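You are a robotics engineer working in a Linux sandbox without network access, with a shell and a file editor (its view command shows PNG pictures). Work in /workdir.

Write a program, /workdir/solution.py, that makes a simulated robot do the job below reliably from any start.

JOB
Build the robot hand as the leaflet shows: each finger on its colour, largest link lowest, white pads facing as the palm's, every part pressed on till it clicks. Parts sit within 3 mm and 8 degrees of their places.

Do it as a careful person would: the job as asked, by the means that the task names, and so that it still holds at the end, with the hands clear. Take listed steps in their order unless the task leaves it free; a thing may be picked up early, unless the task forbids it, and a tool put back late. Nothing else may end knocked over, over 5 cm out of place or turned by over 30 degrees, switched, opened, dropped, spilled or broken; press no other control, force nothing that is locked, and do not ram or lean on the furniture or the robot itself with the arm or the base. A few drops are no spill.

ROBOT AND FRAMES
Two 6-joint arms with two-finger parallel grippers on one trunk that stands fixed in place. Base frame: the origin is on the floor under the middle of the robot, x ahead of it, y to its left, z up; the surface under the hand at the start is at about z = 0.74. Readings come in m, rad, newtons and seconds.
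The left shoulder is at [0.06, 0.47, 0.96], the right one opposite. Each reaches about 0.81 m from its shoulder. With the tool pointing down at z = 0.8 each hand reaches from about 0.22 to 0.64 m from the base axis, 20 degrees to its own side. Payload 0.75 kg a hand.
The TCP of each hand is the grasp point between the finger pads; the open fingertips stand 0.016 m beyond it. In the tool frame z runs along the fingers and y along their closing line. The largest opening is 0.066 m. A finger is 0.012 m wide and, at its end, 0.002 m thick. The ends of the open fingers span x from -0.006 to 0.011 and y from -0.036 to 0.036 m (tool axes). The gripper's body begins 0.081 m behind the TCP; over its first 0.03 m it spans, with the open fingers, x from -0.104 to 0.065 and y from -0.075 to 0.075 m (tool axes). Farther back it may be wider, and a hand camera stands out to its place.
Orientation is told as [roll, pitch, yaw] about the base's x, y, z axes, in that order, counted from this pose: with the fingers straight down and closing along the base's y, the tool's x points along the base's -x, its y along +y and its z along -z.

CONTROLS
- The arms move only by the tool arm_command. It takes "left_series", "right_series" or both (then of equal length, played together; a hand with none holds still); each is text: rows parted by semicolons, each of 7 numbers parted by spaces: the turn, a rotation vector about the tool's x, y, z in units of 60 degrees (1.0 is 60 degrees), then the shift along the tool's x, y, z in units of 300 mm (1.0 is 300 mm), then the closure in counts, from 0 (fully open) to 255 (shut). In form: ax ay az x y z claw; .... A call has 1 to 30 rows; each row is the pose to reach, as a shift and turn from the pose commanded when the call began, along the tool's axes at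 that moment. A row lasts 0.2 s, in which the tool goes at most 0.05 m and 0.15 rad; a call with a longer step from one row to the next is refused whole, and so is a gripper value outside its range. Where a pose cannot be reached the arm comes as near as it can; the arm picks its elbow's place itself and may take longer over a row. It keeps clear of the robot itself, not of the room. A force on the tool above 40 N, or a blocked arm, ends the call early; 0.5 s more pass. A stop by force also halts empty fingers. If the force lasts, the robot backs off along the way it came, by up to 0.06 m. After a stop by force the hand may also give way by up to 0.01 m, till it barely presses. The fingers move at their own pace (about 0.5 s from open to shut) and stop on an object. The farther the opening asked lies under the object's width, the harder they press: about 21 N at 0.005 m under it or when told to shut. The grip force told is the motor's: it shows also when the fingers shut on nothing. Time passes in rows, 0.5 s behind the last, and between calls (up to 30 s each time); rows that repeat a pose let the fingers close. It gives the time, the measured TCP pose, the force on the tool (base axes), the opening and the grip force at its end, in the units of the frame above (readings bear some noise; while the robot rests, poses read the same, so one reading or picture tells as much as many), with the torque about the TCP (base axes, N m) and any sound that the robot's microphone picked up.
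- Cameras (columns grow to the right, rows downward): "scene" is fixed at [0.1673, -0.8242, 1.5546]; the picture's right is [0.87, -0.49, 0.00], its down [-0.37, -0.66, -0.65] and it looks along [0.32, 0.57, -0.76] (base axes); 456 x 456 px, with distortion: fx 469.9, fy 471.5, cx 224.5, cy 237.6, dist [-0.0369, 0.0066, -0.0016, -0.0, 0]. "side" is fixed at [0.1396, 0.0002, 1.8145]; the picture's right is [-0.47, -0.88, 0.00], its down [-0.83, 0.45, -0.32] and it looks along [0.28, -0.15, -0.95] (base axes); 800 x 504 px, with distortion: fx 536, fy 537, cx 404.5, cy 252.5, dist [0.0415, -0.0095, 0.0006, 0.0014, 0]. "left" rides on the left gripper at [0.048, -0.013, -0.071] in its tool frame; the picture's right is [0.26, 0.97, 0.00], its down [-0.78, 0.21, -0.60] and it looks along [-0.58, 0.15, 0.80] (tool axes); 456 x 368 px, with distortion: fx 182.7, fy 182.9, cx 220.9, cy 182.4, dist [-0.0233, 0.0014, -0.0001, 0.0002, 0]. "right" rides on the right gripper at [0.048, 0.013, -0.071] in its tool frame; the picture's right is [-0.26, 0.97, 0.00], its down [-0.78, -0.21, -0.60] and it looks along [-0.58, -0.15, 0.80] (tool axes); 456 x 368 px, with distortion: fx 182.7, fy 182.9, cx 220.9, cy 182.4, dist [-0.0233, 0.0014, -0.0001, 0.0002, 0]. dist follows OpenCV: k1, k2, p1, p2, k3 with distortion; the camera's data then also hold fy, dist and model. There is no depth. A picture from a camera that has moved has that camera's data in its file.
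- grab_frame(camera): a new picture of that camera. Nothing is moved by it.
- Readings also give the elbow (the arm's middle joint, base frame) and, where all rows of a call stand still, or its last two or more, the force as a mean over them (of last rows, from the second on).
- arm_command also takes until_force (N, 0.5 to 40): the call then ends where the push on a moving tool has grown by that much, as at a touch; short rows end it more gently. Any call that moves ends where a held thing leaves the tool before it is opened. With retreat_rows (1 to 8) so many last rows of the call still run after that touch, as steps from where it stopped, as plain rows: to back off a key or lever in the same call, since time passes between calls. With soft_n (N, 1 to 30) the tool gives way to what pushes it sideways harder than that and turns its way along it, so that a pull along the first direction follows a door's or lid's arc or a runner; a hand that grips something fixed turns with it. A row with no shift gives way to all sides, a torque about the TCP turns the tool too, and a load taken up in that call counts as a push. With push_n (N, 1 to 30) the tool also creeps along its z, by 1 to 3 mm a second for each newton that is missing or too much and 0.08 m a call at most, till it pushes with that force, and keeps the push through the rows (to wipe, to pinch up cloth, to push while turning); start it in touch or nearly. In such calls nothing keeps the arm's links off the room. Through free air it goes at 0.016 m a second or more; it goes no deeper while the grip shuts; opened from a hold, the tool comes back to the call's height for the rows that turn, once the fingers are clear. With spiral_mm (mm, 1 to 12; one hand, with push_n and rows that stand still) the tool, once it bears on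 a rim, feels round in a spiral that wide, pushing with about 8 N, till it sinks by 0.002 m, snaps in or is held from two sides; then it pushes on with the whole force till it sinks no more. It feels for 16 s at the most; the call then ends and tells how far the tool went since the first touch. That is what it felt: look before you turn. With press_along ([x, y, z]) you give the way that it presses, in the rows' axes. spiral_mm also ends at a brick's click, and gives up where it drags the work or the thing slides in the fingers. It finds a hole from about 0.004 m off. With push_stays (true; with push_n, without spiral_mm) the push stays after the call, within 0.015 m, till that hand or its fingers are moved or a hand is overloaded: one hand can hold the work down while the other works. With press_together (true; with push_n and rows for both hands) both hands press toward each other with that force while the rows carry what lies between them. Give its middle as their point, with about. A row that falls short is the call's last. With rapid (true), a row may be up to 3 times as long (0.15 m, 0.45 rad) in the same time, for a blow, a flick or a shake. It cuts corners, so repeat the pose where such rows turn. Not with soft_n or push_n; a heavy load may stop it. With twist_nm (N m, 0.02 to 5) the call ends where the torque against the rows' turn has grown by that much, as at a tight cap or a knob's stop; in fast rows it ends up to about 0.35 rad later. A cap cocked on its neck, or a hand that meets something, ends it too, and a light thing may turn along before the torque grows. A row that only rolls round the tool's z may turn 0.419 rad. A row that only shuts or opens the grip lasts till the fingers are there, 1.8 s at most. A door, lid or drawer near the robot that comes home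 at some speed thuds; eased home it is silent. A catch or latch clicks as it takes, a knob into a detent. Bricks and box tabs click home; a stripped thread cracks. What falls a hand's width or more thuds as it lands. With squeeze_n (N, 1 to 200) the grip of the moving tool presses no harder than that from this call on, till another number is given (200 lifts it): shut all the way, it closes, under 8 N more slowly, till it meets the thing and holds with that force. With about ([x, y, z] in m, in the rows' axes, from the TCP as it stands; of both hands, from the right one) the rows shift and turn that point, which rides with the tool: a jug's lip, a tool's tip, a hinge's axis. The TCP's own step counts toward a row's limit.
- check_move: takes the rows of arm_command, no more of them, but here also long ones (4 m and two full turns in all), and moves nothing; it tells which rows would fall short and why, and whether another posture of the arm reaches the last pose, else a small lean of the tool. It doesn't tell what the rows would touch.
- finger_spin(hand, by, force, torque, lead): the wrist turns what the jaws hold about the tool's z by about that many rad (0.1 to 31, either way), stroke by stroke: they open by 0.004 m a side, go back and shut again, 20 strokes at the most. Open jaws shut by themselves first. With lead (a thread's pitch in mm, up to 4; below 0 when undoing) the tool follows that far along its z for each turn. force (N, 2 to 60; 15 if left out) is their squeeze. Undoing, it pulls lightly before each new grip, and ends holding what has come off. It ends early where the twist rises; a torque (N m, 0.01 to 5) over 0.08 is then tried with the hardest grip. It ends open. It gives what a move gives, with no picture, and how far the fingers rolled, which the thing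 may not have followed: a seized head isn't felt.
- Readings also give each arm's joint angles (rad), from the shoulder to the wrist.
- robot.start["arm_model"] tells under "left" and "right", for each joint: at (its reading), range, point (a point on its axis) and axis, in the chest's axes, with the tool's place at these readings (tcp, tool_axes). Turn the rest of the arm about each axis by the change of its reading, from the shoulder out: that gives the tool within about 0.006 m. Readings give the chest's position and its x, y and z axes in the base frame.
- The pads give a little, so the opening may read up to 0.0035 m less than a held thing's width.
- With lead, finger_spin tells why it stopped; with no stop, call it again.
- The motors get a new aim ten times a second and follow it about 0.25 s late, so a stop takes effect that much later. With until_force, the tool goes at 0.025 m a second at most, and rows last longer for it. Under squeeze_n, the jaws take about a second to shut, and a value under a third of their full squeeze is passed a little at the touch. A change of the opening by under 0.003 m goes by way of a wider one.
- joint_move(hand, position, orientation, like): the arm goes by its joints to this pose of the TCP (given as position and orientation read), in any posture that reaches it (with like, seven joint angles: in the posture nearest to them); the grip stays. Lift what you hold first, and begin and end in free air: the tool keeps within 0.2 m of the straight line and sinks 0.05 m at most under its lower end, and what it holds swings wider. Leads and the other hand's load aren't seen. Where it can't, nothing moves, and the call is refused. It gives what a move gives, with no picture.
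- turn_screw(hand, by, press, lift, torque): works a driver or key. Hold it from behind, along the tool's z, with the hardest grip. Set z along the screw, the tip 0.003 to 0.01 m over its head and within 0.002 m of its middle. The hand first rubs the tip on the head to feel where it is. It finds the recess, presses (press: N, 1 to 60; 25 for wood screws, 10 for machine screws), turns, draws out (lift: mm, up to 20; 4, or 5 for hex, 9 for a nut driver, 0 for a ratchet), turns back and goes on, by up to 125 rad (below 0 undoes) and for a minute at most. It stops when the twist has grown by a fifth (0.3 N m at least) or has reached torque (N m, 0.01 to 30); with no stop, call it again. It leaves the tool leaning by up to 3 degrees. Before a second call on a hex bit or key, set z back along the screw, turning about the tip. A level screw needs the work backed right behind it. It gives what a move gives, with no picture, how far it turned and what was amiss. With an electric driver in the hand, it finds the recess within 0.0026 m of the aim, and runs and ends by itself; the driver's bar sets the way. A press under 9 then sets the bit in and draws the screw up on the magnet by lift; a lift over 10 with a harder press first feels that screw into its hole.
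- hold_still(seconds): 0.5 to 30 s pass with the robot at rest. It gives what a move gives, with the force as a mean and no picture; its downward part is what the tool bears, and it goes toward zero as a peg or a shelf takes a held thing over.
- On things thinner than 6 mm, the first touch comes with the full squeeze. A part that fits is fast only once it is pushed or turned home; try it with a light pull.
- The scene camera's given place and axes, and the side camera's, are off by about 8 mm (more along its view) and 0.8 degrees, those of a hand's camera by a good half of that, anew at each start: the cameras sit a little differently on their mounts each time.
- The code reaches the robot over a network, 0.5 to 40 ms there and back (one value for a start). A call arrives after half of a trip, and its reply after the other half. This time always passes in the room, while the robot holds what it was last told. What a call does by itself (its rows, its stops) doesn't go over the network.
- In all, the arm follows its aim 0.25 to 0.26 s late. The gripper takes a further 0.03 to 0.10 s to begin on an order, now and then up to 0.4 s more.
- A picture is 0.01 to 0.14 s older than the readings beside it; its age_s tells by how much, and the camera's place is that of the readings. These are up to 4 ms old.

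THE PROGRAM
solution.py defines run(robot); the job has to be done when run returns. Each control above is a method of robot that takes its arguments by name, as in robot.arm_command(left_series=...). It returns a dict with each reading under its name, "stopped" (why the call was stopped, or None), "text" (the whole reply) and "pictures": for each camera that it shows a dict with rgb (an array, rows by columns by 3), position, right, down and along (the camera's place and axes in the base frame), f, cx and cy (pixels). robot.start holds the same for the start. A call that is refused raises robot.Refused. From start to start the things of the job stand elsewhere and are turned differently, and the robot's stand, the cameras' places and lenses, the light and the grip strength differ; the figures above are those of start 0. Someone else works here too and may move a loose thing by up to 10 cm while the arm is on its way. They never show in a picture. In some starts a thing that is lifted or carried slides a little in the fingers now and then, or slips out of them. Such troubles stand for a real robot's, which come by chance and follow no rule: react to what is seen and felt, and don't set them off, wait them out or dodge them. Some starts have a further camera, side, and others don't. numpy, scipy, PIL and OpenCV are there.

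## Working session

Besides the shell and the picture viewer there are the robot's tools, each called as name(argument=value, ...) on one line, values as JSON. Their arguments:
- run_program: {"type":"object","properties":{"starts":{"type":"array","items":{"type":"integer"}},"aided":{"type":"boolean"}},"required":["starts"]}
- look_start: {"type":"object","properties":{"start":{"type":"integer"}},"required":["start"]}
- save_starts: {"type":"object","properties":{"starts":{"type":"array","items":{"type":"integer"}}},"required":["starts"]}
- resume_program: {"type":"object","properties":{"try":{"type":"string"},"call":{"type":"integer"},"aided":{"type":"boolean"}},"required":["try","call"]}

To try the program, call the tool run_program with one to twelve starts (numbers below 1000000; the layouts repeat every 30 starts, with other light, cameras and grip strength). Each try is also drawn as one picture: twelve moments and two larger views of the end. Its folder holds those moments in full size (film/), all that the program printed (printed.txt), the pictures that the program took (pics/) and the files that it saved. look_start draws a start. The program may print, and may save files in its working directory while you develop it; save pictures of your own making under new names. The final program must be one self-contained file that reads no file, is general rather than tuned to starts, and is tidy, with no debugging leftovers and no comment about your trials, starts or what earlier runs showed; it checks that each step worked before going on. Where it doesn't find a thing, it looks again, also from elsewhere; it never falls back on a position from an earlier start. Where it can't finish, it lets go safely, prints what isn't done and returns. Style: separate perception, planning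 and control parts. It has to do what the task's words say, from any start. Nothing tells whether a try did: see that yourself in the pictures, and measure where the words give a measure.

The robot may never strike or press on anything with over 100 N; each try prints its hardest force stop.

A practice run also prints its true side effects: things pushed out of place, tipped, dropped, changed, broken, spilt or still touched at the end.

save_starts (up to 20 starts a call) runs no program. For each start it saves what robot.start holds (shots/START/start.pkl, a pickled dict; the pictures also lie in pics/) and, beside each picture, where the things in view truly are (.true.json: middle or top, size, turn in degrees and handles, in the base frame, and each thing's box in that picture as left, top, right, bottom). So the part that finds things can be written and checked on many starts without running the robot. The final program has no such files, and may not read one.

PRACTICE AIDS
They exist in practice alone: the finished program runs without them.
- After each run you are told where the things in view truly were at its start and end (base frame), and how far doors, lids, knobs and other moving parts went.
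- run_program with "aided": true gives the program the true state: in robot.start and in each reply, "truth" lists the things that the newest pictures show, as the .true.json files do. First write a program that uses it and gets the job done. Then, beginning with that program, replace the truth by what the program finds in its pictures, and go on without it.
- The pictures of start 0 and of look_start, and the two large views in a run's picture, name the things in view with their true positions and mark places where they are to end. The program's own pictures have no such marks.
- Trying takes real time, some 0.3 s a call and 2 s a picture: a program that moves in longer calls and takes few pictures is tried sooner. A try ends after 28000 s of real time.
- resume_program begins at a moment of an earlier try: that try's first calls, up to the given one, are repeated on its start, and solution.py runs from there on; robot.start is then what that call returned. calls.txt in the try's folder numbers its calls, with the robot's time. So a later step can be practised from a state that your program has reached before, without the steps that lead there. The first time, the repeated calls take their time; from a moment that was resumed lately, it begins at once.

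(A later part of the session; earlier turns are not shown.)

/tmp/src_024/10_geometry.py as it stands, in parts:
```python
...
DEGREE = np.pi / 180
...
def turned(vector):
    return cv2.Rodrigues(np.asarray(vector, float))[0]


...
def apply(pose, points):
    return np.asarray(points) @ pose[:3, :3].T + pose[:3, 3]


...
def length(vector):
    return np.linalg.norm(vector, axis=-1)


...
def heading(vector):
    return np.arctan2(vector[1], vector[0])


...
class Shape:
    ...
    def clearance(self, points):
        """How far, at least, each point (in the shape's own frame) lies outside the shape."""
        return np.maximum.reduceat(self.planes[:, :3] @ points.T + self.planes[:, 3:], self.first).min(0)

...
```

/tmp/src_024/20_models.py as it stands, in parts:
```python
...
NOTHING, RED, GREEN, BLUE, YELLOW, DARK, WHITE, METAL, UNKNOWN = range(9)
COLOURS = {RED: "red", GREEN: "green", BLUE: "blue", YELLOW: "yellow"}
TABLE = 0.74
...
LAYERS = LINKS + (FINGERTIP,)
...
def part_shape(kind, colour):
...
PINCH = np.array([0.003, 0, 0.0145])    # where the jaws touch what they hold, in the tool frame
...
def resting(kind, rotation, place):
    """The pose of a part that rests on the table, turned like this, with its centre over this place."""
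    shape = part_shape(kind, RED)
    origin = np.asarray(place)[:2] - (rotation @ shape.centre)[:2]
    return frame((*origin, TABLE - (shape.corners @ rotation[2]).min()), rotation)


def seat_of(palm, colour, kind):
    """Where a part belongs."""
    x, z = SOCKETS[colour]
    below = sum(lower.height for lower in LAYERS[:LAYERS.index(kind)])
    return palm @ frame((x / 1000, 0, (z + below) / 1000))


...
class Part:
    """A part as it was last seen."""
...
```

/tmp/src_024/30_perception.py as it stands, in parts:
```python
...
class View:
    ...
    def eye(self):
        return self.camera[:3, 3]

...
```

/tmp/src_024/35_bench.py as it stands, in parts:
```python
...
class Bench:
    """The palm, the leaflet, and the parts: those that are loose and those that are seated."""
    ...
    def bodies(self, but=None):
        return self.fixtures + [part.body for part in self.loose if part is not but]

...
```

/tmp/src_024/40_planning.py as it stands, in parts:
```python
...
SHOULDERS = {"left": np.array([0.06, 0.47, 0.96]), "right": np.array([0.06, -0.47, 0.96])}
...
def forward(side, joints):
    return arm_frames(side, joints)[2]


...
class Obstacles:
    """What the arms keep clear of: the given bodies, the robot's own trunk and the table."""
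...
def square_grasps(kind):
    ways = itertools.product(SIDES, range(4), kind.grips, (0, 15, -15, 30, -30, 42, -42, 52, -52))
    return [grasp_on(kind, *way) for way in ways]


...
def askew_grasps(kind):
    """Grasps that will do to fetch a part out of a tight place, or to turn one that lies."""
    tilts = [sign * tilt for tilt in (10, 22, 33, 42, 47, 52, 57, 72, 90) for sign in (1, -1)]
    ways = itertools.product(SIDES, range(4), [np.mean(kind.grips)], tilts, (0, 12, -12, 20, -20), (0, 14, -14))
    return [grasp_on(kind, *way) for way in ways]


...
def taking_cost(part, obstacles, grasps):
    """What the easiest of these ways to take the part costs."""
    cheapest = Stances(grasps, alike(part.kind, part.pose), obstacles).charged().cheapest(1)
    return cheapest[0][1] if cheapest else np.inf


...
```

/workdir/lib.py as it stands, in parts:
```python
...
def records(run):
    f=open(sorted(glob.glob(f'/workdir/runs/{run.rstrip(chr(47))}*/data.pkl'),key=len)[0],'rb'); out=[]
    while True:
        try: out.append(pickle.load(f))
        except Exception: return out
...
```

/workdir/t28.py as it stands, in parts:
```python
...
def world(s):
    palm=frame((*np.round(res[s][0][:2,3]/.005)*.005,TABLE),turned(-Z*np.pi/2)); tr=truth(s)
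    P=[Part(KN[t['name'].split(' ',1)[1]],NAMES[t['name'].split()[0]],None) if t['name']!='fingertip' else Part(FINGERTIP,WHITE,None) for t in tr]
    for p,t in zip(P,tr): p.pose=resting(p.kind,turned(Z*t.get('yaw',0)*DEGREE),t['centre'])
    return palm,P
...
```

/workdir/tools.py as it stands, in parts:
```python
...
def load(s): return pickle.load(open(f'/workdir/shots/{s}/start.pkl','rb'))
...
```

```bash
cd /workdir; cat src/20_models.py; python - <<'E'
import pickle,glob,numpy as np
s=pickle.load(open(sorted(glob.glob('shots/*/start.pkl'))[0],'rb'))
for k,v in s['arm_model']['right'].items(): print(k,v)
E
```

```text
# ======================================================================================================================
# Models: what the parts, the palm, the leaflet and the gripper look like
# ======================================================================================================================

NOTHING, RED, GREEN, BLUE, YELLOW, DARK, WHITE, METAL, UNKNOWN = range(9)
COLOURS = {RED: "red", GREEN: "green", BLUE: "blue", YELLOW: "yellow"}
TABLE = 0.74
PEG = 0.011


@dataclass(frozen=True)
class Kind:
    """A kind of part. Its frame lies in the middle of its foot: z up, the pad on -y, the motor on +y."""
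    name: str
    width: float
    depth: float
    height: float
    grips: tuple = (0.58, 0.76)     # at what shares of its height it is held, the better first


KNUCKLE = Kind("knuckle", 35, 30, 46)
LONG_LINK = Kind("long link", 28, 25, 36)
SHORT_LINK = Kind("short link", 24, 22, 25)
FINGERTIP = Kind("fingertip", 24, 24, 30, (0.4, 0.52))
LINKS = (KNUCKLE, LONG_LINK, SHORT_LINK)
LAYERS = LINKS + (FINGERTIP,)

# The palm's frame lies on the table under the green socket, with x along the row and the pad on -y.
SOCKETS = {RED: (-52, 95), GREEN: (0, 95), BLUE: (52, 95), YELLOW: (107.7, 52.5)}

# The ways in which a part can rest on the table: upright first, then on its sides.
RESTS = (np.eye(3), turned(Y * np.pi / 2), turned(-Y * np.pi / 2), turned(X * np.pi / 2), turned(-X * np.pi / 2))

# The table top's corners in the palm's frame.
TABLE_FROM, TABLE_TO = np.array([-0.58, -0.22]), np.array([0.62, 0.5])

LEAFLET_WIDTH, LEAFLET_LENGTH, LEAFLET_LEAN = 0.423, 0.305, 28 * DEGREE


def about(width):
    return -width / 2, width / 2


def peg_corners(foot, is_round=False):
    """A chamfered peg that stands at this height."""
    cuts = (0, foot - 1), (0, foot + PEG * 1000 - 1.8), (2.1, foot + PEG * 1000)
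    if is_round:
        return lathe([(5 - inset, z) for inset, z in cuts], 12)
    return np.vstack([box(about(14 - 2 * inset), about(10 - 2 * inset), [z]) for inset, z in cuts])


@functools.cache
def part_shape(kind, colour):
    if kind is FINGERTIP:
        radius = kind.width / 2
        dome = [(radius * np.cos(a), kind.height - radius + radius * np.sin(a))
                for a in np.radians([0, 22, 45, 66, 84])]
        return Shape([(lathe([(radius, 0)] + dome, 16), WHITE)])
    back, top, hinge = kind.depth / 2, kind.height, 0.32 * kind.depth
    solids = [(box(about(kind.width), about(kind.depth), (0, top)), colour),
              (box(about(kind.width - 11.2), (-back - 2, -back + 1), (6, top - 6)), WHITE),
              (peg_corners(top, kind is SHORT_LINK), METAL)]
    for radius, width, sides, stuff in ((hinge, 0.4, 12, DARK), (hinge * 0.44, 0.6, 6, METAL)):
        disc = lathe([(radius, x) for x in about(kind.width + width)], sides)[:, [2, 0, 1]]
        solids.append((disc + Z * (top - hinge - 3.4) / 1000, stuff))
    if kind is not SHORT_LINK:
        solids.append((box(about(kind.width - 6.5), (back - 1, back + 7), (11, top - 3)), DARK))
    return Shape(solids)


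@functools.cache
def palm_shape():
    solids = [(box(about(144.2), about(39.7), (28.5, 95)), DARK),
              (box((71, 126.4), about(36.1), (32.2, 52.5)), DARK),
              (box(about(100.3), (-22.3, -19), (35.4, 73.4)), WHITE),
              (box(about(146), about(98), (0, 4)), METAL),
              (lathe([(28, 3), (28, 30)], 8), METAL)]
    for colour, (x, z) in SOCKETS.items():
        front = -18.05 if colour == YELLOW else -19.85
        solids += [(box((x - 14.2, x + 14.2), about(28.4), (z - 1, z + 0.2)), colour),
                   (box((x - 13.2, x + 13.2), (front - 0.2, front + 1), (z - 15.5, z - 5.7)), colour),
                   (peg_corners(z) + X * x / 1000, METAL)]
    return Shape(solids)


@functools.cache
def leaflet_shape():
    """The leaning board with the room under it. Its frame lies in the middle of its foot, with x to its back."""
    back, top = LEAFLET_LENGTH * np.sin(LEAFLET_LEAN), LEAFLET_LENGTH * np.cos(LEAFLET_LEAN)
    corners = [(x, y, z) for y in about(LEAFLET_WIDTH) for x, z in ((0, 0), (back, top), (back + 0.03, 0))]
    return Shape([(np.array(corners), UNKNOWN)])


PINCH = np.array([0.003, 0, 0.0145])    # where the jaws touch what they hold, in the tool frame


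def jaw_solids(gap, stuff):
    """Each jaw is a wedge on a block, drawn as cuts: z, range of x, inner and outer distance from the gap."""
    wedge = ((16.5, (-1.8, 8), (0, 1.7)), (-30, (-18.5, 17.2), (4.5, 22.1)))
    block = ((-29, (-19, 18), (4, 23)), (-42, (-27, 28), (5, 29)), (-75, (-30, 30), (7, 29)))
    return [(np.array([(x, side * (gap * 500 + y), z) for z, xs, ys in cuts for x in xs for y in ys]) / 1000, made_of)
            for side in (-1, 1) for cuts, made_of in ((wedge, stuff), (block, UNKNOWN))]


@functools.cache
def jaws_shape(gap_mm, stuff=UNKNOWN):
    return Shape(jaw_solids(gap_mm / 1000, stuff))


@functools.cache
def gripper_shape(gap_mm):
    """The jaws with their rail, the motor, the two cameras and the wrist."""
    rail = np.vstack([box(about(42), about(153), [-79]), box(about(58), about(153), [-102])])
    camera = np.vstack([box([x], about(56), [z]) for x, z in ((20, -92), (20, -80), (55, -68), (65, -82), (50, -94))])
    body = [rail, camera, box((-43, 22), about(44), (-136, -87)), box((-105, -40), about(46), (-142, -100)),
            lathe([(44, -240), (44, -130)], 8)]
    return Shape(jaw_solids(gap_mm / 1000, UNKNOWN) + [(corners, UNKNOWN) for corners in body])


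@functools.cache
def trunk_shape():
    """The robot's platform and the arms' pedestals, with the berth that the arms give them; in the base frame."""
    pedestal = lathe([(120, 740), (120, 1000)], 12)
    return Shape([(box((0, 183), about(1200), (740, 844)), UNKNOWN)]
                 + [(pedestal + (0.06, y, 0), UNKNOWN) for y in (-0.47, 0.47)])


@functools.cache
def unseen_shape():
    """The room in which things may stand, as long as the bench has not been seen; in the base frame."""
    near, far = box((140, 480), about(1600), (860, 870)), box((480, 900), about(1600), (860, 1010))
    return Shape([(near, UNKNOWN), (far, UNKNOWN)])


def nominal_eye(side):
    """The hand camera's pose in the tool frame, as drawn."""
    s = 1 if side == "right" else -1
    axes = [[-s * 0.256, -0.7758, -0.5768], [0.9667, -s * 0.2055, -s * 0.1527], [0, -0.5966, 0.8025]]
    return frame((0.048, s * 0.0127, -0.0707), Rotation.from_matrix(axes).as_matrix())


def resting(kind, rotation, place):
    """The pose of a part that rests on the table, turned like this, with its centre over this place."""
    shape = part_shape(kind, RED)
    origin = np.asarray(place)[:2] - (rotation @ shape.centre)[:2]
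    return frame((*origin, TABLE - (shape.corners @ rotation[2]).min()), rotation)


def seat_of(palm, colour, kind):
    """Where a part belongs."""
    x, z = SOCKETS[colour]
    below = sum(lower.height for lower in LAYERS[:LAYERS.index(kind)])
    return palm @ frame((x / 1000, 0, (z + below) / 1000))


@dataclass(eq=False)
class Part:
    """A part as it was last seen."""
    kind: Kind
    colour: int
    pose: np.ndarray
    weight: float = 0.0     # how good the best look at it was
    votes: np.ndarray = field(default_factory=lambda: np.zeros(4))      # evidence for its four quarter turns
    doubtful: bool = False  # it may rest otherwise than it seems
    studied: bool = False   # it has been looked at from two sides since it came to rest here
    hopeless: bool = False  # there is no way to take it from here

    @property
    def shape(self):
        return part_shape(self.kind, self.colour)

    @property
    def body(self):
        return self.shape, self.pose

    @property
    def centre(self):
        return apply(self.pose, self.shape.centre)

    @property
    def cloud(self):
        return apply(self.pose, self.shape.cloud)

    @property
    def upright(self):
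        return self.pose[2, 2] > 0.9

    def __str__(self):
        return self.kind.name if self.kind is FINGERTIP else f"{COLOURS[self.colour]} {self.kind.name}"


at [0.48084, 0.19949, 0.0, 1.41197, 0.0, 1.54636, 0.4777]
range [[-3.05433, 3.05433], [-1.81514, 1.22173], [0.0, 0.0], [0.03491, 3.10669], [-3.05433, 3.05433], [-1.8326, 2.19911], [-3.05433, 3.05433]]
point [[0.06, -0.47, -0.0481], [0.06, -0.47, 0.0], [0.06, -0.47, 0.0], [0.1645, -0.4155, 0.2822], [0.3416, -0.3231, 0.2741], [0.4302, -0.2768, 0.27], [0.4287, -0.2776, 0.1653]]
axis [[0.0, 0.0, 1.0], [-0.4625, 0.8866, 0.0], [0.0, 0.0, 0.0], [-0.4625, 0.8866, 0.0], [0.8859, 0.4622, -0.0408], [-0.4625, 0.8866, 0.0], [-0.0144, -0.0075, -0.9999]]
slides [False, False, False, False, False, False, False]
tcp [0.4274, -0.2783, 0.0703]
tool_axes [[-0.9999, -0.0023, 0.0136], [-0.0024, 1.0, -0.0074], [-0.0136, -0.0075, -0.9999]]
```

```bash
cd /workdir; cat > t87.py <<'E'
# parts that moved while not in the jaws
from lib import *
import sys,glob
for run in sorted(glob.glob('runs/0[12]*_start*')):
    run=run.split('/')[1]
    if int(run[:3])<int(sys.argv[1]): continue
    try: R=records(run)
    except Exception: continue
    last={}; gripped=[]; n=0; err={'left':0,'right':0}; nseat=0; first=None
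    for r in R:
        if r[0]=='move':
            _,c,side,cmd,rd,tr,bias,F,T,gap,rows,extra=r
            if 0.015<gap<0.04 : gripped.append((c,apply(forward(side,rd+err[side]),PINCH),gap))
            n=c
        if r[0]=='pic':
            err[r[2]]=r[5]
            T=r[10] or []
            tips=[t for t in T if t['name']=='fingertip']
            for t in T:
                if t['name']=='fingertip': continue
                p=np.array(t['centre'])
                if t['name'] in last:
                    q,c0,ti=last[t['name']]
                    if length(p-q)>0.012 and abs(p[2]-q[2])<0.002 and p[2]<0.775:
                        near=[(c,round(g*1000,1)) for c,x,g in gripped if c>c0 and length(x-q)<0.02]
                        near2=[c for c,x,g in gripped if c>c0 and length(x-p)<0.02]
                        if not near2: print(run,t['name'],q,'->',p,'%.0f mm'%(1000*length(p-q)),'calls',c0,n,'seated',len(r[9][3]) if r[9] else 0,'tilt',t.get('tilt'),near[:3])
                last[t['name']]=(p,n,t.get('tilt'))
E
OMP_NUM_THREADS=1 python t87.py 12 2>&1 | cut -c1-190
```

```text
018_start2 blue long link [ 0.326 -0.047  0.763] -> [ 0.326 -0.114  0.763] 67 mm calls 220 230 seated 5 tilt 0 [(226, 39.9)]
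020_start1 blue knuckle [ 0.37  -0.388  0.768] -> [ 0.343 -0.331  0.768] 63 mm calls 83 94 seated 1 tilt 0 []
020_start1 blue knuckle [ 0.343 -0.331  0.768] -> [ 0.337 -0.318  0.768] 14 mm calls 94 96 seated 1 tilt 0 []
020_start11 blue knuckle [ 0.266 -0.341  0.768] -> [ 0.263 -0.397  0.768] 56 mm calls 85 96 seated 1 tilt 0 []
020_start11 blue knuckle [ 0.263 -0.397  0.768] -> [ 0.261 -0.422  0.768] 25 mm calls 96 98 seated 1 tilt 0 []
020_start13 green short link [0.309 0.047 0.758] -> [0.332 0.099 0.758] 57 mm calls 333 342 seated 10 tilt 0 [(336, 36.6), (337, 36.6), (339, 32.9)]
020_start17 red long link [ 0.346 -0.371  0.763] -> [ 0.262 -0.421  0.763] 98 mm calls 208 217 seated 7 tilt 0 [(214, 32.8)]
020_start21 green knuckle [0.613 0.062 0.768] -> [ 0.602 -0.001  0.768] 64 mm calls 87 101 seated 2 tilt 0 []
020_start21 green knuckle [ 0.602 -0.001  0.768] -> [ 0.598 -0.021  0.768] 20 mm calls 101 103 seated 2 tilt 0 []
020_start25 red long link [ 0.34  -0.346  0.763] -> [ 0.377 -0.327  0.763] 42 mm calls 247 260 seated 7 tilt 0 []
020_start25 red long link [ 0.377 -0.327  0.763] -> [ 0.39  -0.32   0.763] 15 mm calls 260 262 seated 7 tilt 0 []
020_start29 yellow knuckle [0.392 0.129 0.768] -> [0.357 0.188 0.768] 69 mm calls 10 13 seated 0 tilt 0 []
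020_start7 blue long link [ 0.518 -0.234  0.763] -> [ 0.541 -0.287  0.763] 58 mm calls 53 60 seated 0 tilt 0 []
020_start7 blue long link [ 0.541 -0.287  0.763] -> [ 0.552 -0.312  0.763] 27 mm calls 60 63 seated 0 tilt 0 []
022_start9 green knuckle [0.389 0.054 0.768] -> [0.414 0.053 0.768] 25 mm calls 119 122 seated 2 tilt 0 []
022_start9 green knuckle [0.414 0.053 0.768] -> [0.459 0.05  0.768] 45 mm calls 122 131 seated 2 tilt 0 [(128, 32.9)]
023_start300 yellow long link [ 0.502 -0.517  0.763] -> [ 0.498 -0.496  0.763] 21 mm calls 147 158 seated 4 tilt 0 [(152, 32.9)]
023_start304 red knuckle [ 0.532 -0.407  0.768] -> [ 0.579 -0.386  0.768] 51 mm calls 121 135 seated 3 tilt 0 []
023_start316 yellow knuckle [0.308 0.102 0.768] -> [0.377 0.079 0.768] 73 mm calls 16 19 seated 0 tilt 0 []
023_start322 green knuckle [0.318 0.089 0.768] -> [0.256 0.067 0.768] 66 mm calls 10 13 seated 0 tilt 0 []
024_start305 yellow long link [ 0.478 -0.335  0.763] -> [ 0.394 -0.291  0.763] 95 mm calls 182 191 seated 4 tilt 0 [(188, 32.8)]
024_start307 yellow short link [ 0.616 -0.091  0.758] -> [ 0.567 -0.083  0.758] 50 mm calls 50 57 seated 0 tilt 0 []
024_start309 blue short link [0.624 0.011 0.758] -> [ 0.653 -0.044  0.758] 62 mm calls 49 58 seated 0 tilt 0 [(52, 35.9), (53, 35.9), (55, 33.0)]
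024_start311 blue long link [ 0.45  -0.525  0.763] -> [ 0.469 -0.542  0.764] 26 mm calls 161 173 seated 5 tilt 1 []
024_start311 blue long link [ 0.469 -0.542  0.764] -> [ 0.512 -0.578  0.763] 56 mm calls 173 182 seated 5 tilt 0 [(179, 32.6)]
024_start311 blue long link [ 0.512 -0.578  0.763] -> [ 0.525 -0.384  0.763] 194 mm calls 190 201 seated 5 tilt 0 [(195, 26.7)]
024_start315 red short link [0.543 0.053 0.758] -> [0.525 0.006 0.758] 50 mm calls 55 58 seated 0 tilt 0 []
024_start319 red knuckle [ 0.472 -0.342  0.768] -> [ 0.424 -0.338  0.768] 48 mm calls 90 101 seated 3 tilt 0 []
024_start321 red long link [ 0.314 -0.101  0.763] -> [ 0.329 -0.16   0.763] 61 mm calls 196 210 seated 7 tilt 0 []
024_start321 red long link [ 0.329 -0.16   0.763] -> [ 0.334 -0.181  0.763] 22 mm calls 210 212 seated 7 tilt 0 []
```

```bash
cd /workdir; cat t29.py; cat src/10_geometry.py | sed -n 1,160p
```

```text
from t28 import *
LF=pickle.load(open('leaflets.pkl','rb'))
def sim(s):
    palm,P=world(s); B=Bench(palm,LF[s]); B.loose=P; t0=time.time(); out=''; worst=0
    tilt=lambda st:'%.0f%s'%(np.degrees(np.arccos(-st.grasp.tool[2,2])),'' if st.grasp.square else '*')
    for kind in LAYERS:
        out+=' |'
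        for p in B.wanted():
            if length(p.centre-palm[:3,3])<0.3:
                later=obstacles_at_turn_of(B,p); a=taking_cost(p,later,square_grasps(p.kind))
                if a>2.5:
                  c=taking_cost(p,Obstacles(B.bodies(but=p)),square_grasps(p.kind))
                  if a>=c+1:
                    st=plan(B,p,seat_of(palm,B.fingers_for(p)[0],p.kind),lambda g:0,None,later)
                    out+=' [%s %.1f/%.1f %s]'%(p.kind.name[:2],c,a,'%s c%.1f'%(tilt(st),st.cost) if st else 'NONE')
                    if st: p.pose=st.target
        n=0
        while B.open_seats(kind) and n<14:
            n+=1
            for c in B.open_seats(kind):
                steps=[(plan(B,p,seat_of(palm,c,kind),lambda g:0),p) for p in B.candidates(kind,c)]; steps=[x for x in steps if x[0]]
                if steps: break
            if not steps: out+=' STUCK'; B.loose=[p for p in B.loose if p.kind is not kind]; break
            st,p=min(steps,key=lambda x:x[0].cost); p.pose=st.target
            if st.final: B.loose.remove(p); B.seated.append(p); out+=' %s%s'%(st.grasp.side[0].upper(),tilt(st)); worst=max(worst,st.cost)
            else: out+=' %s%s>'%(st.grasp.side[0],tilt(st))
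    print(s,'worst %.1f t %.0f'%(worst,time.time()-t0),out,flush=True)
if __name__=='__main__':
    for s in map(int,sys.argv[1:]): sim(s)
"""Builds the robot hand of the leaflet: knuckles, long links, short links and fingertips, pressed onto the palm.

The file has these parts: geometry, models, perception, planning, control and the job itself.
Poses are 4 x 4 matrices in the base frame, in metres and radians; only the model drawings are in millimetres.
"""
import collections
import contextlib
import dataclasses
import functools
import itertools
from dataclasses import dataclass, field

import cv2
import numpy as np
from scipy.optimize import least_squares
from scipy.spatial import ConvexHull, KDTree
from scipy.spatial.transform import Rotation

# ======================================================================================================================
# Geometry
# ======================================================================================================================

X, Y, Z = np.eye(3)
DEGREE = np.pi / 180


def frame(position=(0, 0, 0), rotation=None):
    pose = np.eye(4)
    pose[:3, 3] = position
    if rotation is not None:
        pose[:3, :3] = rotation
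    return pose


def turned(vector):
    return cv2.Rodrigues(np.asarray(vector, float))[0]


def turn_of(rotation):
    return Rotation.from_matrix(rotation).as_rotvec()


def inverse(pose):
    return frame(-pose[:3, :3].T @ pose[:3, 3], pose[:3, :3].T)


def apply(pose, points):
    return np.asarray(points) @ pose[:3, :3].T + pose[:3, 3]


def raised(pose, height):
    return frame(Z * height) @ pose


def turned_about(point, vector):
    return frame(point, turned(vector)) @ frame(-point)


def length(vector):
    return np.linalg.norm(vector, axis=-1)


def unit(vector):
    return vector / length(vector)[..., None]


def heading(vector):
    return np.arctan2(vector[1], vector[0])


def box(xs, ys, zs):
    return np.array(list(itertools.product(xs, ys, zs))) / 1000


def lathe(profile, sides):
    """Corners of a solid of revolution about z, from (radius, height) pairs."""
    angles = (np.arange(sides) + 0.5) * 2 * np.pi / sides
    grow = 2 / (1 + np.cos(np.pi / sides))
    return np.array([(grow * r * np.cos(a), grow * r * np.sin(a), z) for r, z in profile for a in angles]) / 1000


class Shape:
    """A union of convex solids, each given as (corners, stuff)."""

    def __init__(self, solids):
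        planes, first, edges, faces = [], [], [], []
        for corners, _ in solids:
            hull = ConvexHull(corners)
            normals = hull.equations[:, :3]
            kept, face = np.unique((normals @ normals.T > 1 - 1e-7).argmax(1), return_inverse=True)
            first.append(len(planes))
            planes.extend(hull.equations[kept])
            for i, triangle in enumerate(hull.simplices):
                for j, other in enumerate(hull.neighbors[i]):
                    if face[i] < face[other]:
                        edges.append(corners[np.delete(triangle, j)])
                        faces.append((first[-1] + face[i], first[-1] + face[other]))
        self.planes, self.first, self.edges, self.faces = map(np.array, (planes, first, edges, faces))
        self.stuff = np.array([stuff for _, stuff in solids])
        self.corners = np.vstack([corners for corners, _ in solids])
        self.centre = (self.corners.min(0) + self.corners.max(0)) / 2
        self.radius = length(self.corners - self.centre).max()

    def cast(self, pose, eye, rays):
        """Distance to, and stuff of, the first surface on each unit ray from the eye."""
        distance, stuff = np.full(len(rays), np.inf), np.zeros(len(rays), int)
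        centre = apply(pose, self.centre) - eye
        near = np.nonzero((rays @ centre) ** 2 >= centre @ centre - self.radius ** 2)[0]
        if len(near):
            height = self.planes[:, :3] @ apply(inverse(pose), eye) + self.planes[:, 3]
            slope = (self.planes[:, :3] @ pose[:3, :3].T) @ rays[near].T + 1e-12
            crossing = -height[:, None] / slope
            enter = np.maximum.reduceat(np.where(slope < 0, crossing, -np.inf), self.first)
            leave = np.minimum.reduceat(np.where(slope > 0, crossing, np.inf), self.first)
            enter[(enter >= leave) | (enter <= 0)] = np.inf
            distance[near] = enter.min(0)
            stuff[near] = np.where(np.isfinite(distance[near]), self.stuff[enter.argmin(0)], 0)
        return distance, stuff

    def clearance(self, points):
        """How far, at least, each point (in the shape's own frame) lies outside the shape."""
        return np.maximum.reduceat(self.planes[:, :3] @ points.T + self.planes[:, 3:], self.first).min(0)

    def normals(self, points):
        """The outward normals at points on the surface."""
        return self.planes[np.abs(self.planes[:, :3] @ points.T + self.planes[:, 3:]).argmin(0), :3]

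    def cloud(self):
        """Points that stand for the surface in clearance checks: along the edges and over the faces."""
        step = np.clip(self.radius / 20, 0.004, 0.025)
        along = [np.linspace(a, b, int(length(b - a) / step) + 2) for a, b in self.edges]
        grid = np.stack(np.meshgrid(*[np.arange(a + step / 2, b, step)
                                      for a, b in zip(self.corners.min(0), self.corners.max(0))]), -1).reshape(-1, 3)
        points = np.vstack(along + [grid[np.abs(self.clearance(grid) + step / 2) <= step / 2]])
        points = points[self.clearance(points) > -step]
        return points[np.unique(np.round(points / step * 1.5), axis=0, return_index=True)[1]]


def moved(bodies, motion):
    """A body is a (shape, pose) pair."""
    return [(shape, motion @ pose) for shape, pose in bodies]


def cast(bodies, eye, rays):
    """Like Shape.cast, for a list of bodies."""
    distance, stuff = np.full(len(rays), np.inf), np.zeros(len(rays), int)
    for shape, pose in bodies:
        its_distance, its_stuff = shape.cast(pose, eye, rays)
        nearer = its_distance < distance
        distance[nearer], stuff[nearer] = its_distance[nearer], its_stuff[nearer]
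    return distance, stuff
```

```bash
cd /workdir; cat t28.py | head -30; cat > t88.py <<'E'
# share of yaws at which a part can be fetched, over the table
from t28 import *
LF=pickle.load(open('leaflets.pkl','rb'))
s=int(sys.argv[1]); layer=int(sys.argv[2]); kind=LAYERS[int(sys.argv[3])]
palm,P=world(s); B=Bench(palm,LF[s])
for k in LAYERS[:layer]:
    for c in COLOURS: B.seated.append(Part(k,c,seat_of(palm,c,k)))
ob=Obstacles(B.bodies()); print('palm',palm[:2,3].round(3),'leaflet',LF[s][:2,3].round(3),round(np.degrees(heading(LF[s][:3,0]))))
ys=np.arange(0.2,-0.45,-0.025)
for x in np.arange(0.70,0.30,-0.025):
    row=''
    for y in ys:
        p=np.array([x,y,TABLE])
        d=min(length((p-sh)[:2]) for sh in SHOULDERS.values())
        if d>0.74: row+=' '; continue
        if ob.clearance(part_shape(kind,RED),resting(kind,np.eye(3),p))<0.02: row+='#'; continue
        n=0
        for yaw in (0,22,45,68):
            part=Part(kind,RED,resting(kind,turned(Z*yaw*DEGREE),p))
            c=taking_cost(part,ob,square_grasps(kind))
            if c>10: c=min(c,taking_cost(part,ob,askew_grasps(kind)))
            n+=not np.isfinite(c)
        row+='.1234'[n]
    print('%.3f'%x,row,flush=True)
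E
(OMP_NUM_THREADS=1 timeout 560 python t88.py 9 0 2 > o1.txt 2>&1 &  OMP_NUM_THREADS=1 timeout 560 python t88.py 9 3 2 > o2.txt 2>&1; wait); paste o1.txt o2.txt
```

```text
from lib import *; from tools import *; import time,sys
np.set_printoptions(linewidth=200,suppress=True,precision=1)
KN={k.name:k for k in LAYERS}; NAMES={v:k for k,v in COLOURS.items()}; res=pickle.load(open('palms.pkl','rb'))
def world(s):
    palm=frame((*np.round(res[s][0][:2,3]/.005)*.005,TABLE),turned(-Z*np.pi/2)); tr=truth(s)
    P=[Part(KN[t['name'].split(' ',1)[1]],NAMES[t['name'].split()[0]],None) if t['name']!='fingertip' else Part(FINGERTIP,WHITE,None) for t in tr]
    for p,t in zip(P,tr): p.pose=resting(p.kind,turned(Z*t.get('yaw',0)*DEGREE),t['centre'])
    return palm,P
if __name__=='__main__':
  print(len(palm_shape().cloud),len(leaflet_shape().cloud),len(trunk_shape().cloud),[len(part_shape(k,RED).cloud) for k in LAYERS])
  for s in range(30):
    palm,P=world(s); t0=time.time(); seated=[]; out=[]
    for kind in LAYERS:
        for c in (YELLOW,BLUE,GREEN,RED):
            G=grasps_of(kind); dues=np.array([g.cost for g in G]); seat=seat_of(palm,c,kind)
            ob=Obstacles([(palm_shape(),palm)]+[o.body for o in seated])
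            S=Stances(G,alike(kind,seat),ob,PEEP+.01)
            for g in range(len(G)):
                for k in range(len(S.poses)):
                    if np.isfinite(S.costs[g,k]) and (k%3==0): S.holds(g,k)
            tot=(S.costs[:,::3].min(1)+dues); out.append(tot.min()); seated.append(Part(kind,c,seat))
    print(s,1000*palm[:2,3],np.array(out),round(time.time()-t0,1))
    if s>11: break
palm [ 0.5 -0.1] leaflet [ 0.7 -0.4] 13	palm [ 0.5 -0.1] leaflet [ 0.7 -0.4] 13
0.700 ....1       1.###########.	0.700 ....1       4.###########.
0.675 ......     ....######.....	0.675 ......     4...######.....
0.650 ........ 3................	0.650 ........ 442..............
0.625 ..........................	0.625 .........44...............
0.600 ..........................	0.600 ..........2...............
0.575 ..........................	0.575 ..........1...............
0.550 .........########.........	0.550 .........########.........
0.525 .........##########.......	0.525 .........##########.......
0.500 .........##########.......	0.500 .........##########.......
0.475 .........##########.......	0.475 .........##########.......
0.450 .........##########.......	0.450 .........##########.......
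0.425 .........##########.......	0.425 .........##########.......
0.400 .........########.........	0.400 .........########.........
0.375 ..........................	0.375 ..........................
0.350 ..........................	0.350 ..........................
0.325 ..........................	0.325 ..........................
```

```bash
cd /workdir; sed -n 268,305p src/30_perception.py; cat t66.py; for r in runs/024_*; do echo $r $(grep -c "retry" $r/log.txt) $(grep -c MISHAP $r/log.txt) $(grep -c "   round" $r/log.txt) $(grep END $r/log.txt); done; grep -h MISHAP runs/02[34]_*/log.txt | cut -d' ' -f5- | sed 's/.*MISHAP//' | sort | uniq -c
```

```text
    """For each finger: the line of sight to its top, that top's shift beside all the rest, and the evidence for it."""
    whole, _ = find_assembly(view, sum(fingers, [palm]), hand, fingers[0][0][1][:3, 3])
    for finger in fingers:
        rest, top = sum([other for other in fingers if other is not finger], [palm]), top_of(finger)
        offset = fit(view, moved(rest, whole), hand + moved(finger, whole), shift=0.002, turn=0.008, reach=3)[0] @ whole
        finger, others = moved(finger, offset), hand + moved(rest, offset)
        socket = finger[0][1][:3, 3]
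        lean, _ = best_fit(view, finger, others, [leaning(finger, guess[:3, 3]) for guess in shifts(0.01)], 0.55,
                           shift=0.0005, turn=(0.04, 0.04, 0.005), reach=6, pivot=socket)
        matches, evidence = match_edges(view, moved(finger, lean), others, 2), 0.0
        if matches:
            points, _, offsets, worth, firmness = matches
            evidence = (worth * firmness * (np.abs(offsets) < 1) * ((points - socket)[:, 2] / 0.1) ** 2).sum()
        yield unit(top - view.eye), apply(inverse(offset) @ lean @ offset, top) - top, evidence


def joint_shift(looks):
    """The level shift that best meets some looks at a finger; each of them is sure across its line of sight."""
    weights, total = 0.3 * np.eye(2), np.zeros(2)
    for sight, shift, evidence in looks:
        weight = evidence * (np.eye(2) - 0.9 * np.outer(sight[:2], sight[:2]) / max(sight[:2] @ sight[:2], 0.3))
        weights, total = weights + weight, total + weight @ shift[:2]
    return np.append(np.linalg.solve(weights, total), 0)


def find_leaflet(views, palm):
    """The leaflet's pose, by its white rim against the table, from (view, open mask) pairs; or None."""
    half, up = LEAFLET_WIDTH / 2, np.array([np.sin(LEAFLET_LEAN), 0, np.cos(LEAFLET_LEAN)])
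    foot, flank = np.linspace(-half + 0.01, half - 0.01, 16)[:, None] * Y, np.linspace(0.01, 0.15, 6)[:, None] * up
    rim = np.vstack([foot, flank + half * Y, flank - half * Y])
    inward = np.vstack([np.tile(up, (len(foot), 1)), np.tile(-Y, (len(flank), 1)), np.tile(Y, (len(flank), 1))])
    images = [(view, view.light * mask) for view, mask in views]

    def contrast(places, turn, width):
        pairs = np.vstack([rim + inward * width, rim - inward * width]) @ turned(Z * turn).T
        total = np.zeros(len(places))
        for view, image in images:
            inner, outer = np.split(sample(image, view.project(places[:, None] + pairs)), 2, axis=1)
import re,glob,sys,collections
import numpy as np
np.set_printoptions(linewidth=200,suppress=True,precision=1)
def vecs(l): return [np.array([float(x) for x in m.split()]) for m in re.findall(r'\[([-\d. ]+)\]',l)]
A=[]
for f in sorted(sum([glob.glob(f'runs/{r}*/log.txt') for r in sys.argv[1:]],[])):
    cur=None;n=0;sup=None
    for l in open(f):
        if 'STEP' in l: step=l.split('STEP ')[1].split(' [')[0]; n=0
        if ' support ' in l: sup=float(l.split('support ')[1].split()[0])
        if '  above' in l: cur=dict(run=f.split('/')[1],c=l.split()[2],step=step,n=n,sup=sup,seq=[vecs(l)],ok=False); A.append(cur); n+=1; sup=None
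        elif cur and ('on peg' in l or ' press ' in l or 'flatten' in l) and 'pressed' not in l: cur['seq'].append(vecs(l)); cur['ok']|='True' in l
if __name__=='__main__':
    st=collections.defaultdict(list)
    for a in A:
        k=re.search('knuckle|long|short|fingertip',a['step'])[0]
        if a['n']==0: st[k].append(a['ok'])
    print({k:(sum(v),len(v)) for k,v in st.items()})
    for a in A:
        if not a['ok'] and a['run']!='020_start9' or a['n'] and a['run']!='020_start9':
            print(a['run'][2:],a['c'],a['n'],'OK ' if a['ok'] else 'no ',re.sub(r'final cost \S+ |link |face ','',a['step']),a['sup'],'Fa',a['seq'][0][2][:2],' '.join(str(s[0]) for s in a['seq'][:4]),str(a['seq'][-1][0]) if len(a['seq'])>4 else '')
runs/024_start301 3 0 0 1556 1078.2 c556 p107 END cpu 219
runs/024_start303 4 1 0 1472 1017.4 c516 p83 END cpu 214
runs/024_start305 0 3 0 1755 1216.0 c632 p155 END cpu 282
runs/024_start307 0 0 0 1418 926.2 c454 p70 END cpu 213
runs/024_start309 0 2 0 2317 1801.3 c901 p287 END cpu 381
runs/024_start311 5 2 2 1813 1228.8 c585 p96 END cpu 332
runs/024_start313 2 0 0 1427 985.0 c492 p74 END cpu 186
runs/024_start315 3 0 0 1442 967.6 c467 p74 END cpu 214
runs/024_start317 0 0 0 1340 860.5 c441 p74 END cpu 183
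runs/024_start319 1 0 0 1216 788.6 c414 p64 END cpu 176
runs/024_start321 3 0 0 1455 970.1 c472 p72 END cpu 209
runs/024_start340 0 1 0 1505 981.1 c455 p83 END cpu 262
      2  stopped in row 1 (left hand): the held thing left the tool; the commanded pose is now the measured one
      1  stopped in row 10 (left hand): the held thing left the tool; the commanded pose is now the measured one
      1  stopped in row 11 (right hand): the held thing left the tool; the commanded pose is now the measured one
      1  stopped in row 19 (right hand): the held thing left the tool; the commanded pose is now the measured one
      1  stopped in row 23 (left hand): the held thing left the tool; the commanded pose is now the measured one
      1  stopped in row 6 (right hand): the held thing left the tool; the commanded pose is now the measured one
      2  stopped in row 9 (right hand): the held thing left the tool; the commanded pose is now the measured one
      3  the jaws did not meet the part's width
      1  the part does not come down on the table
```

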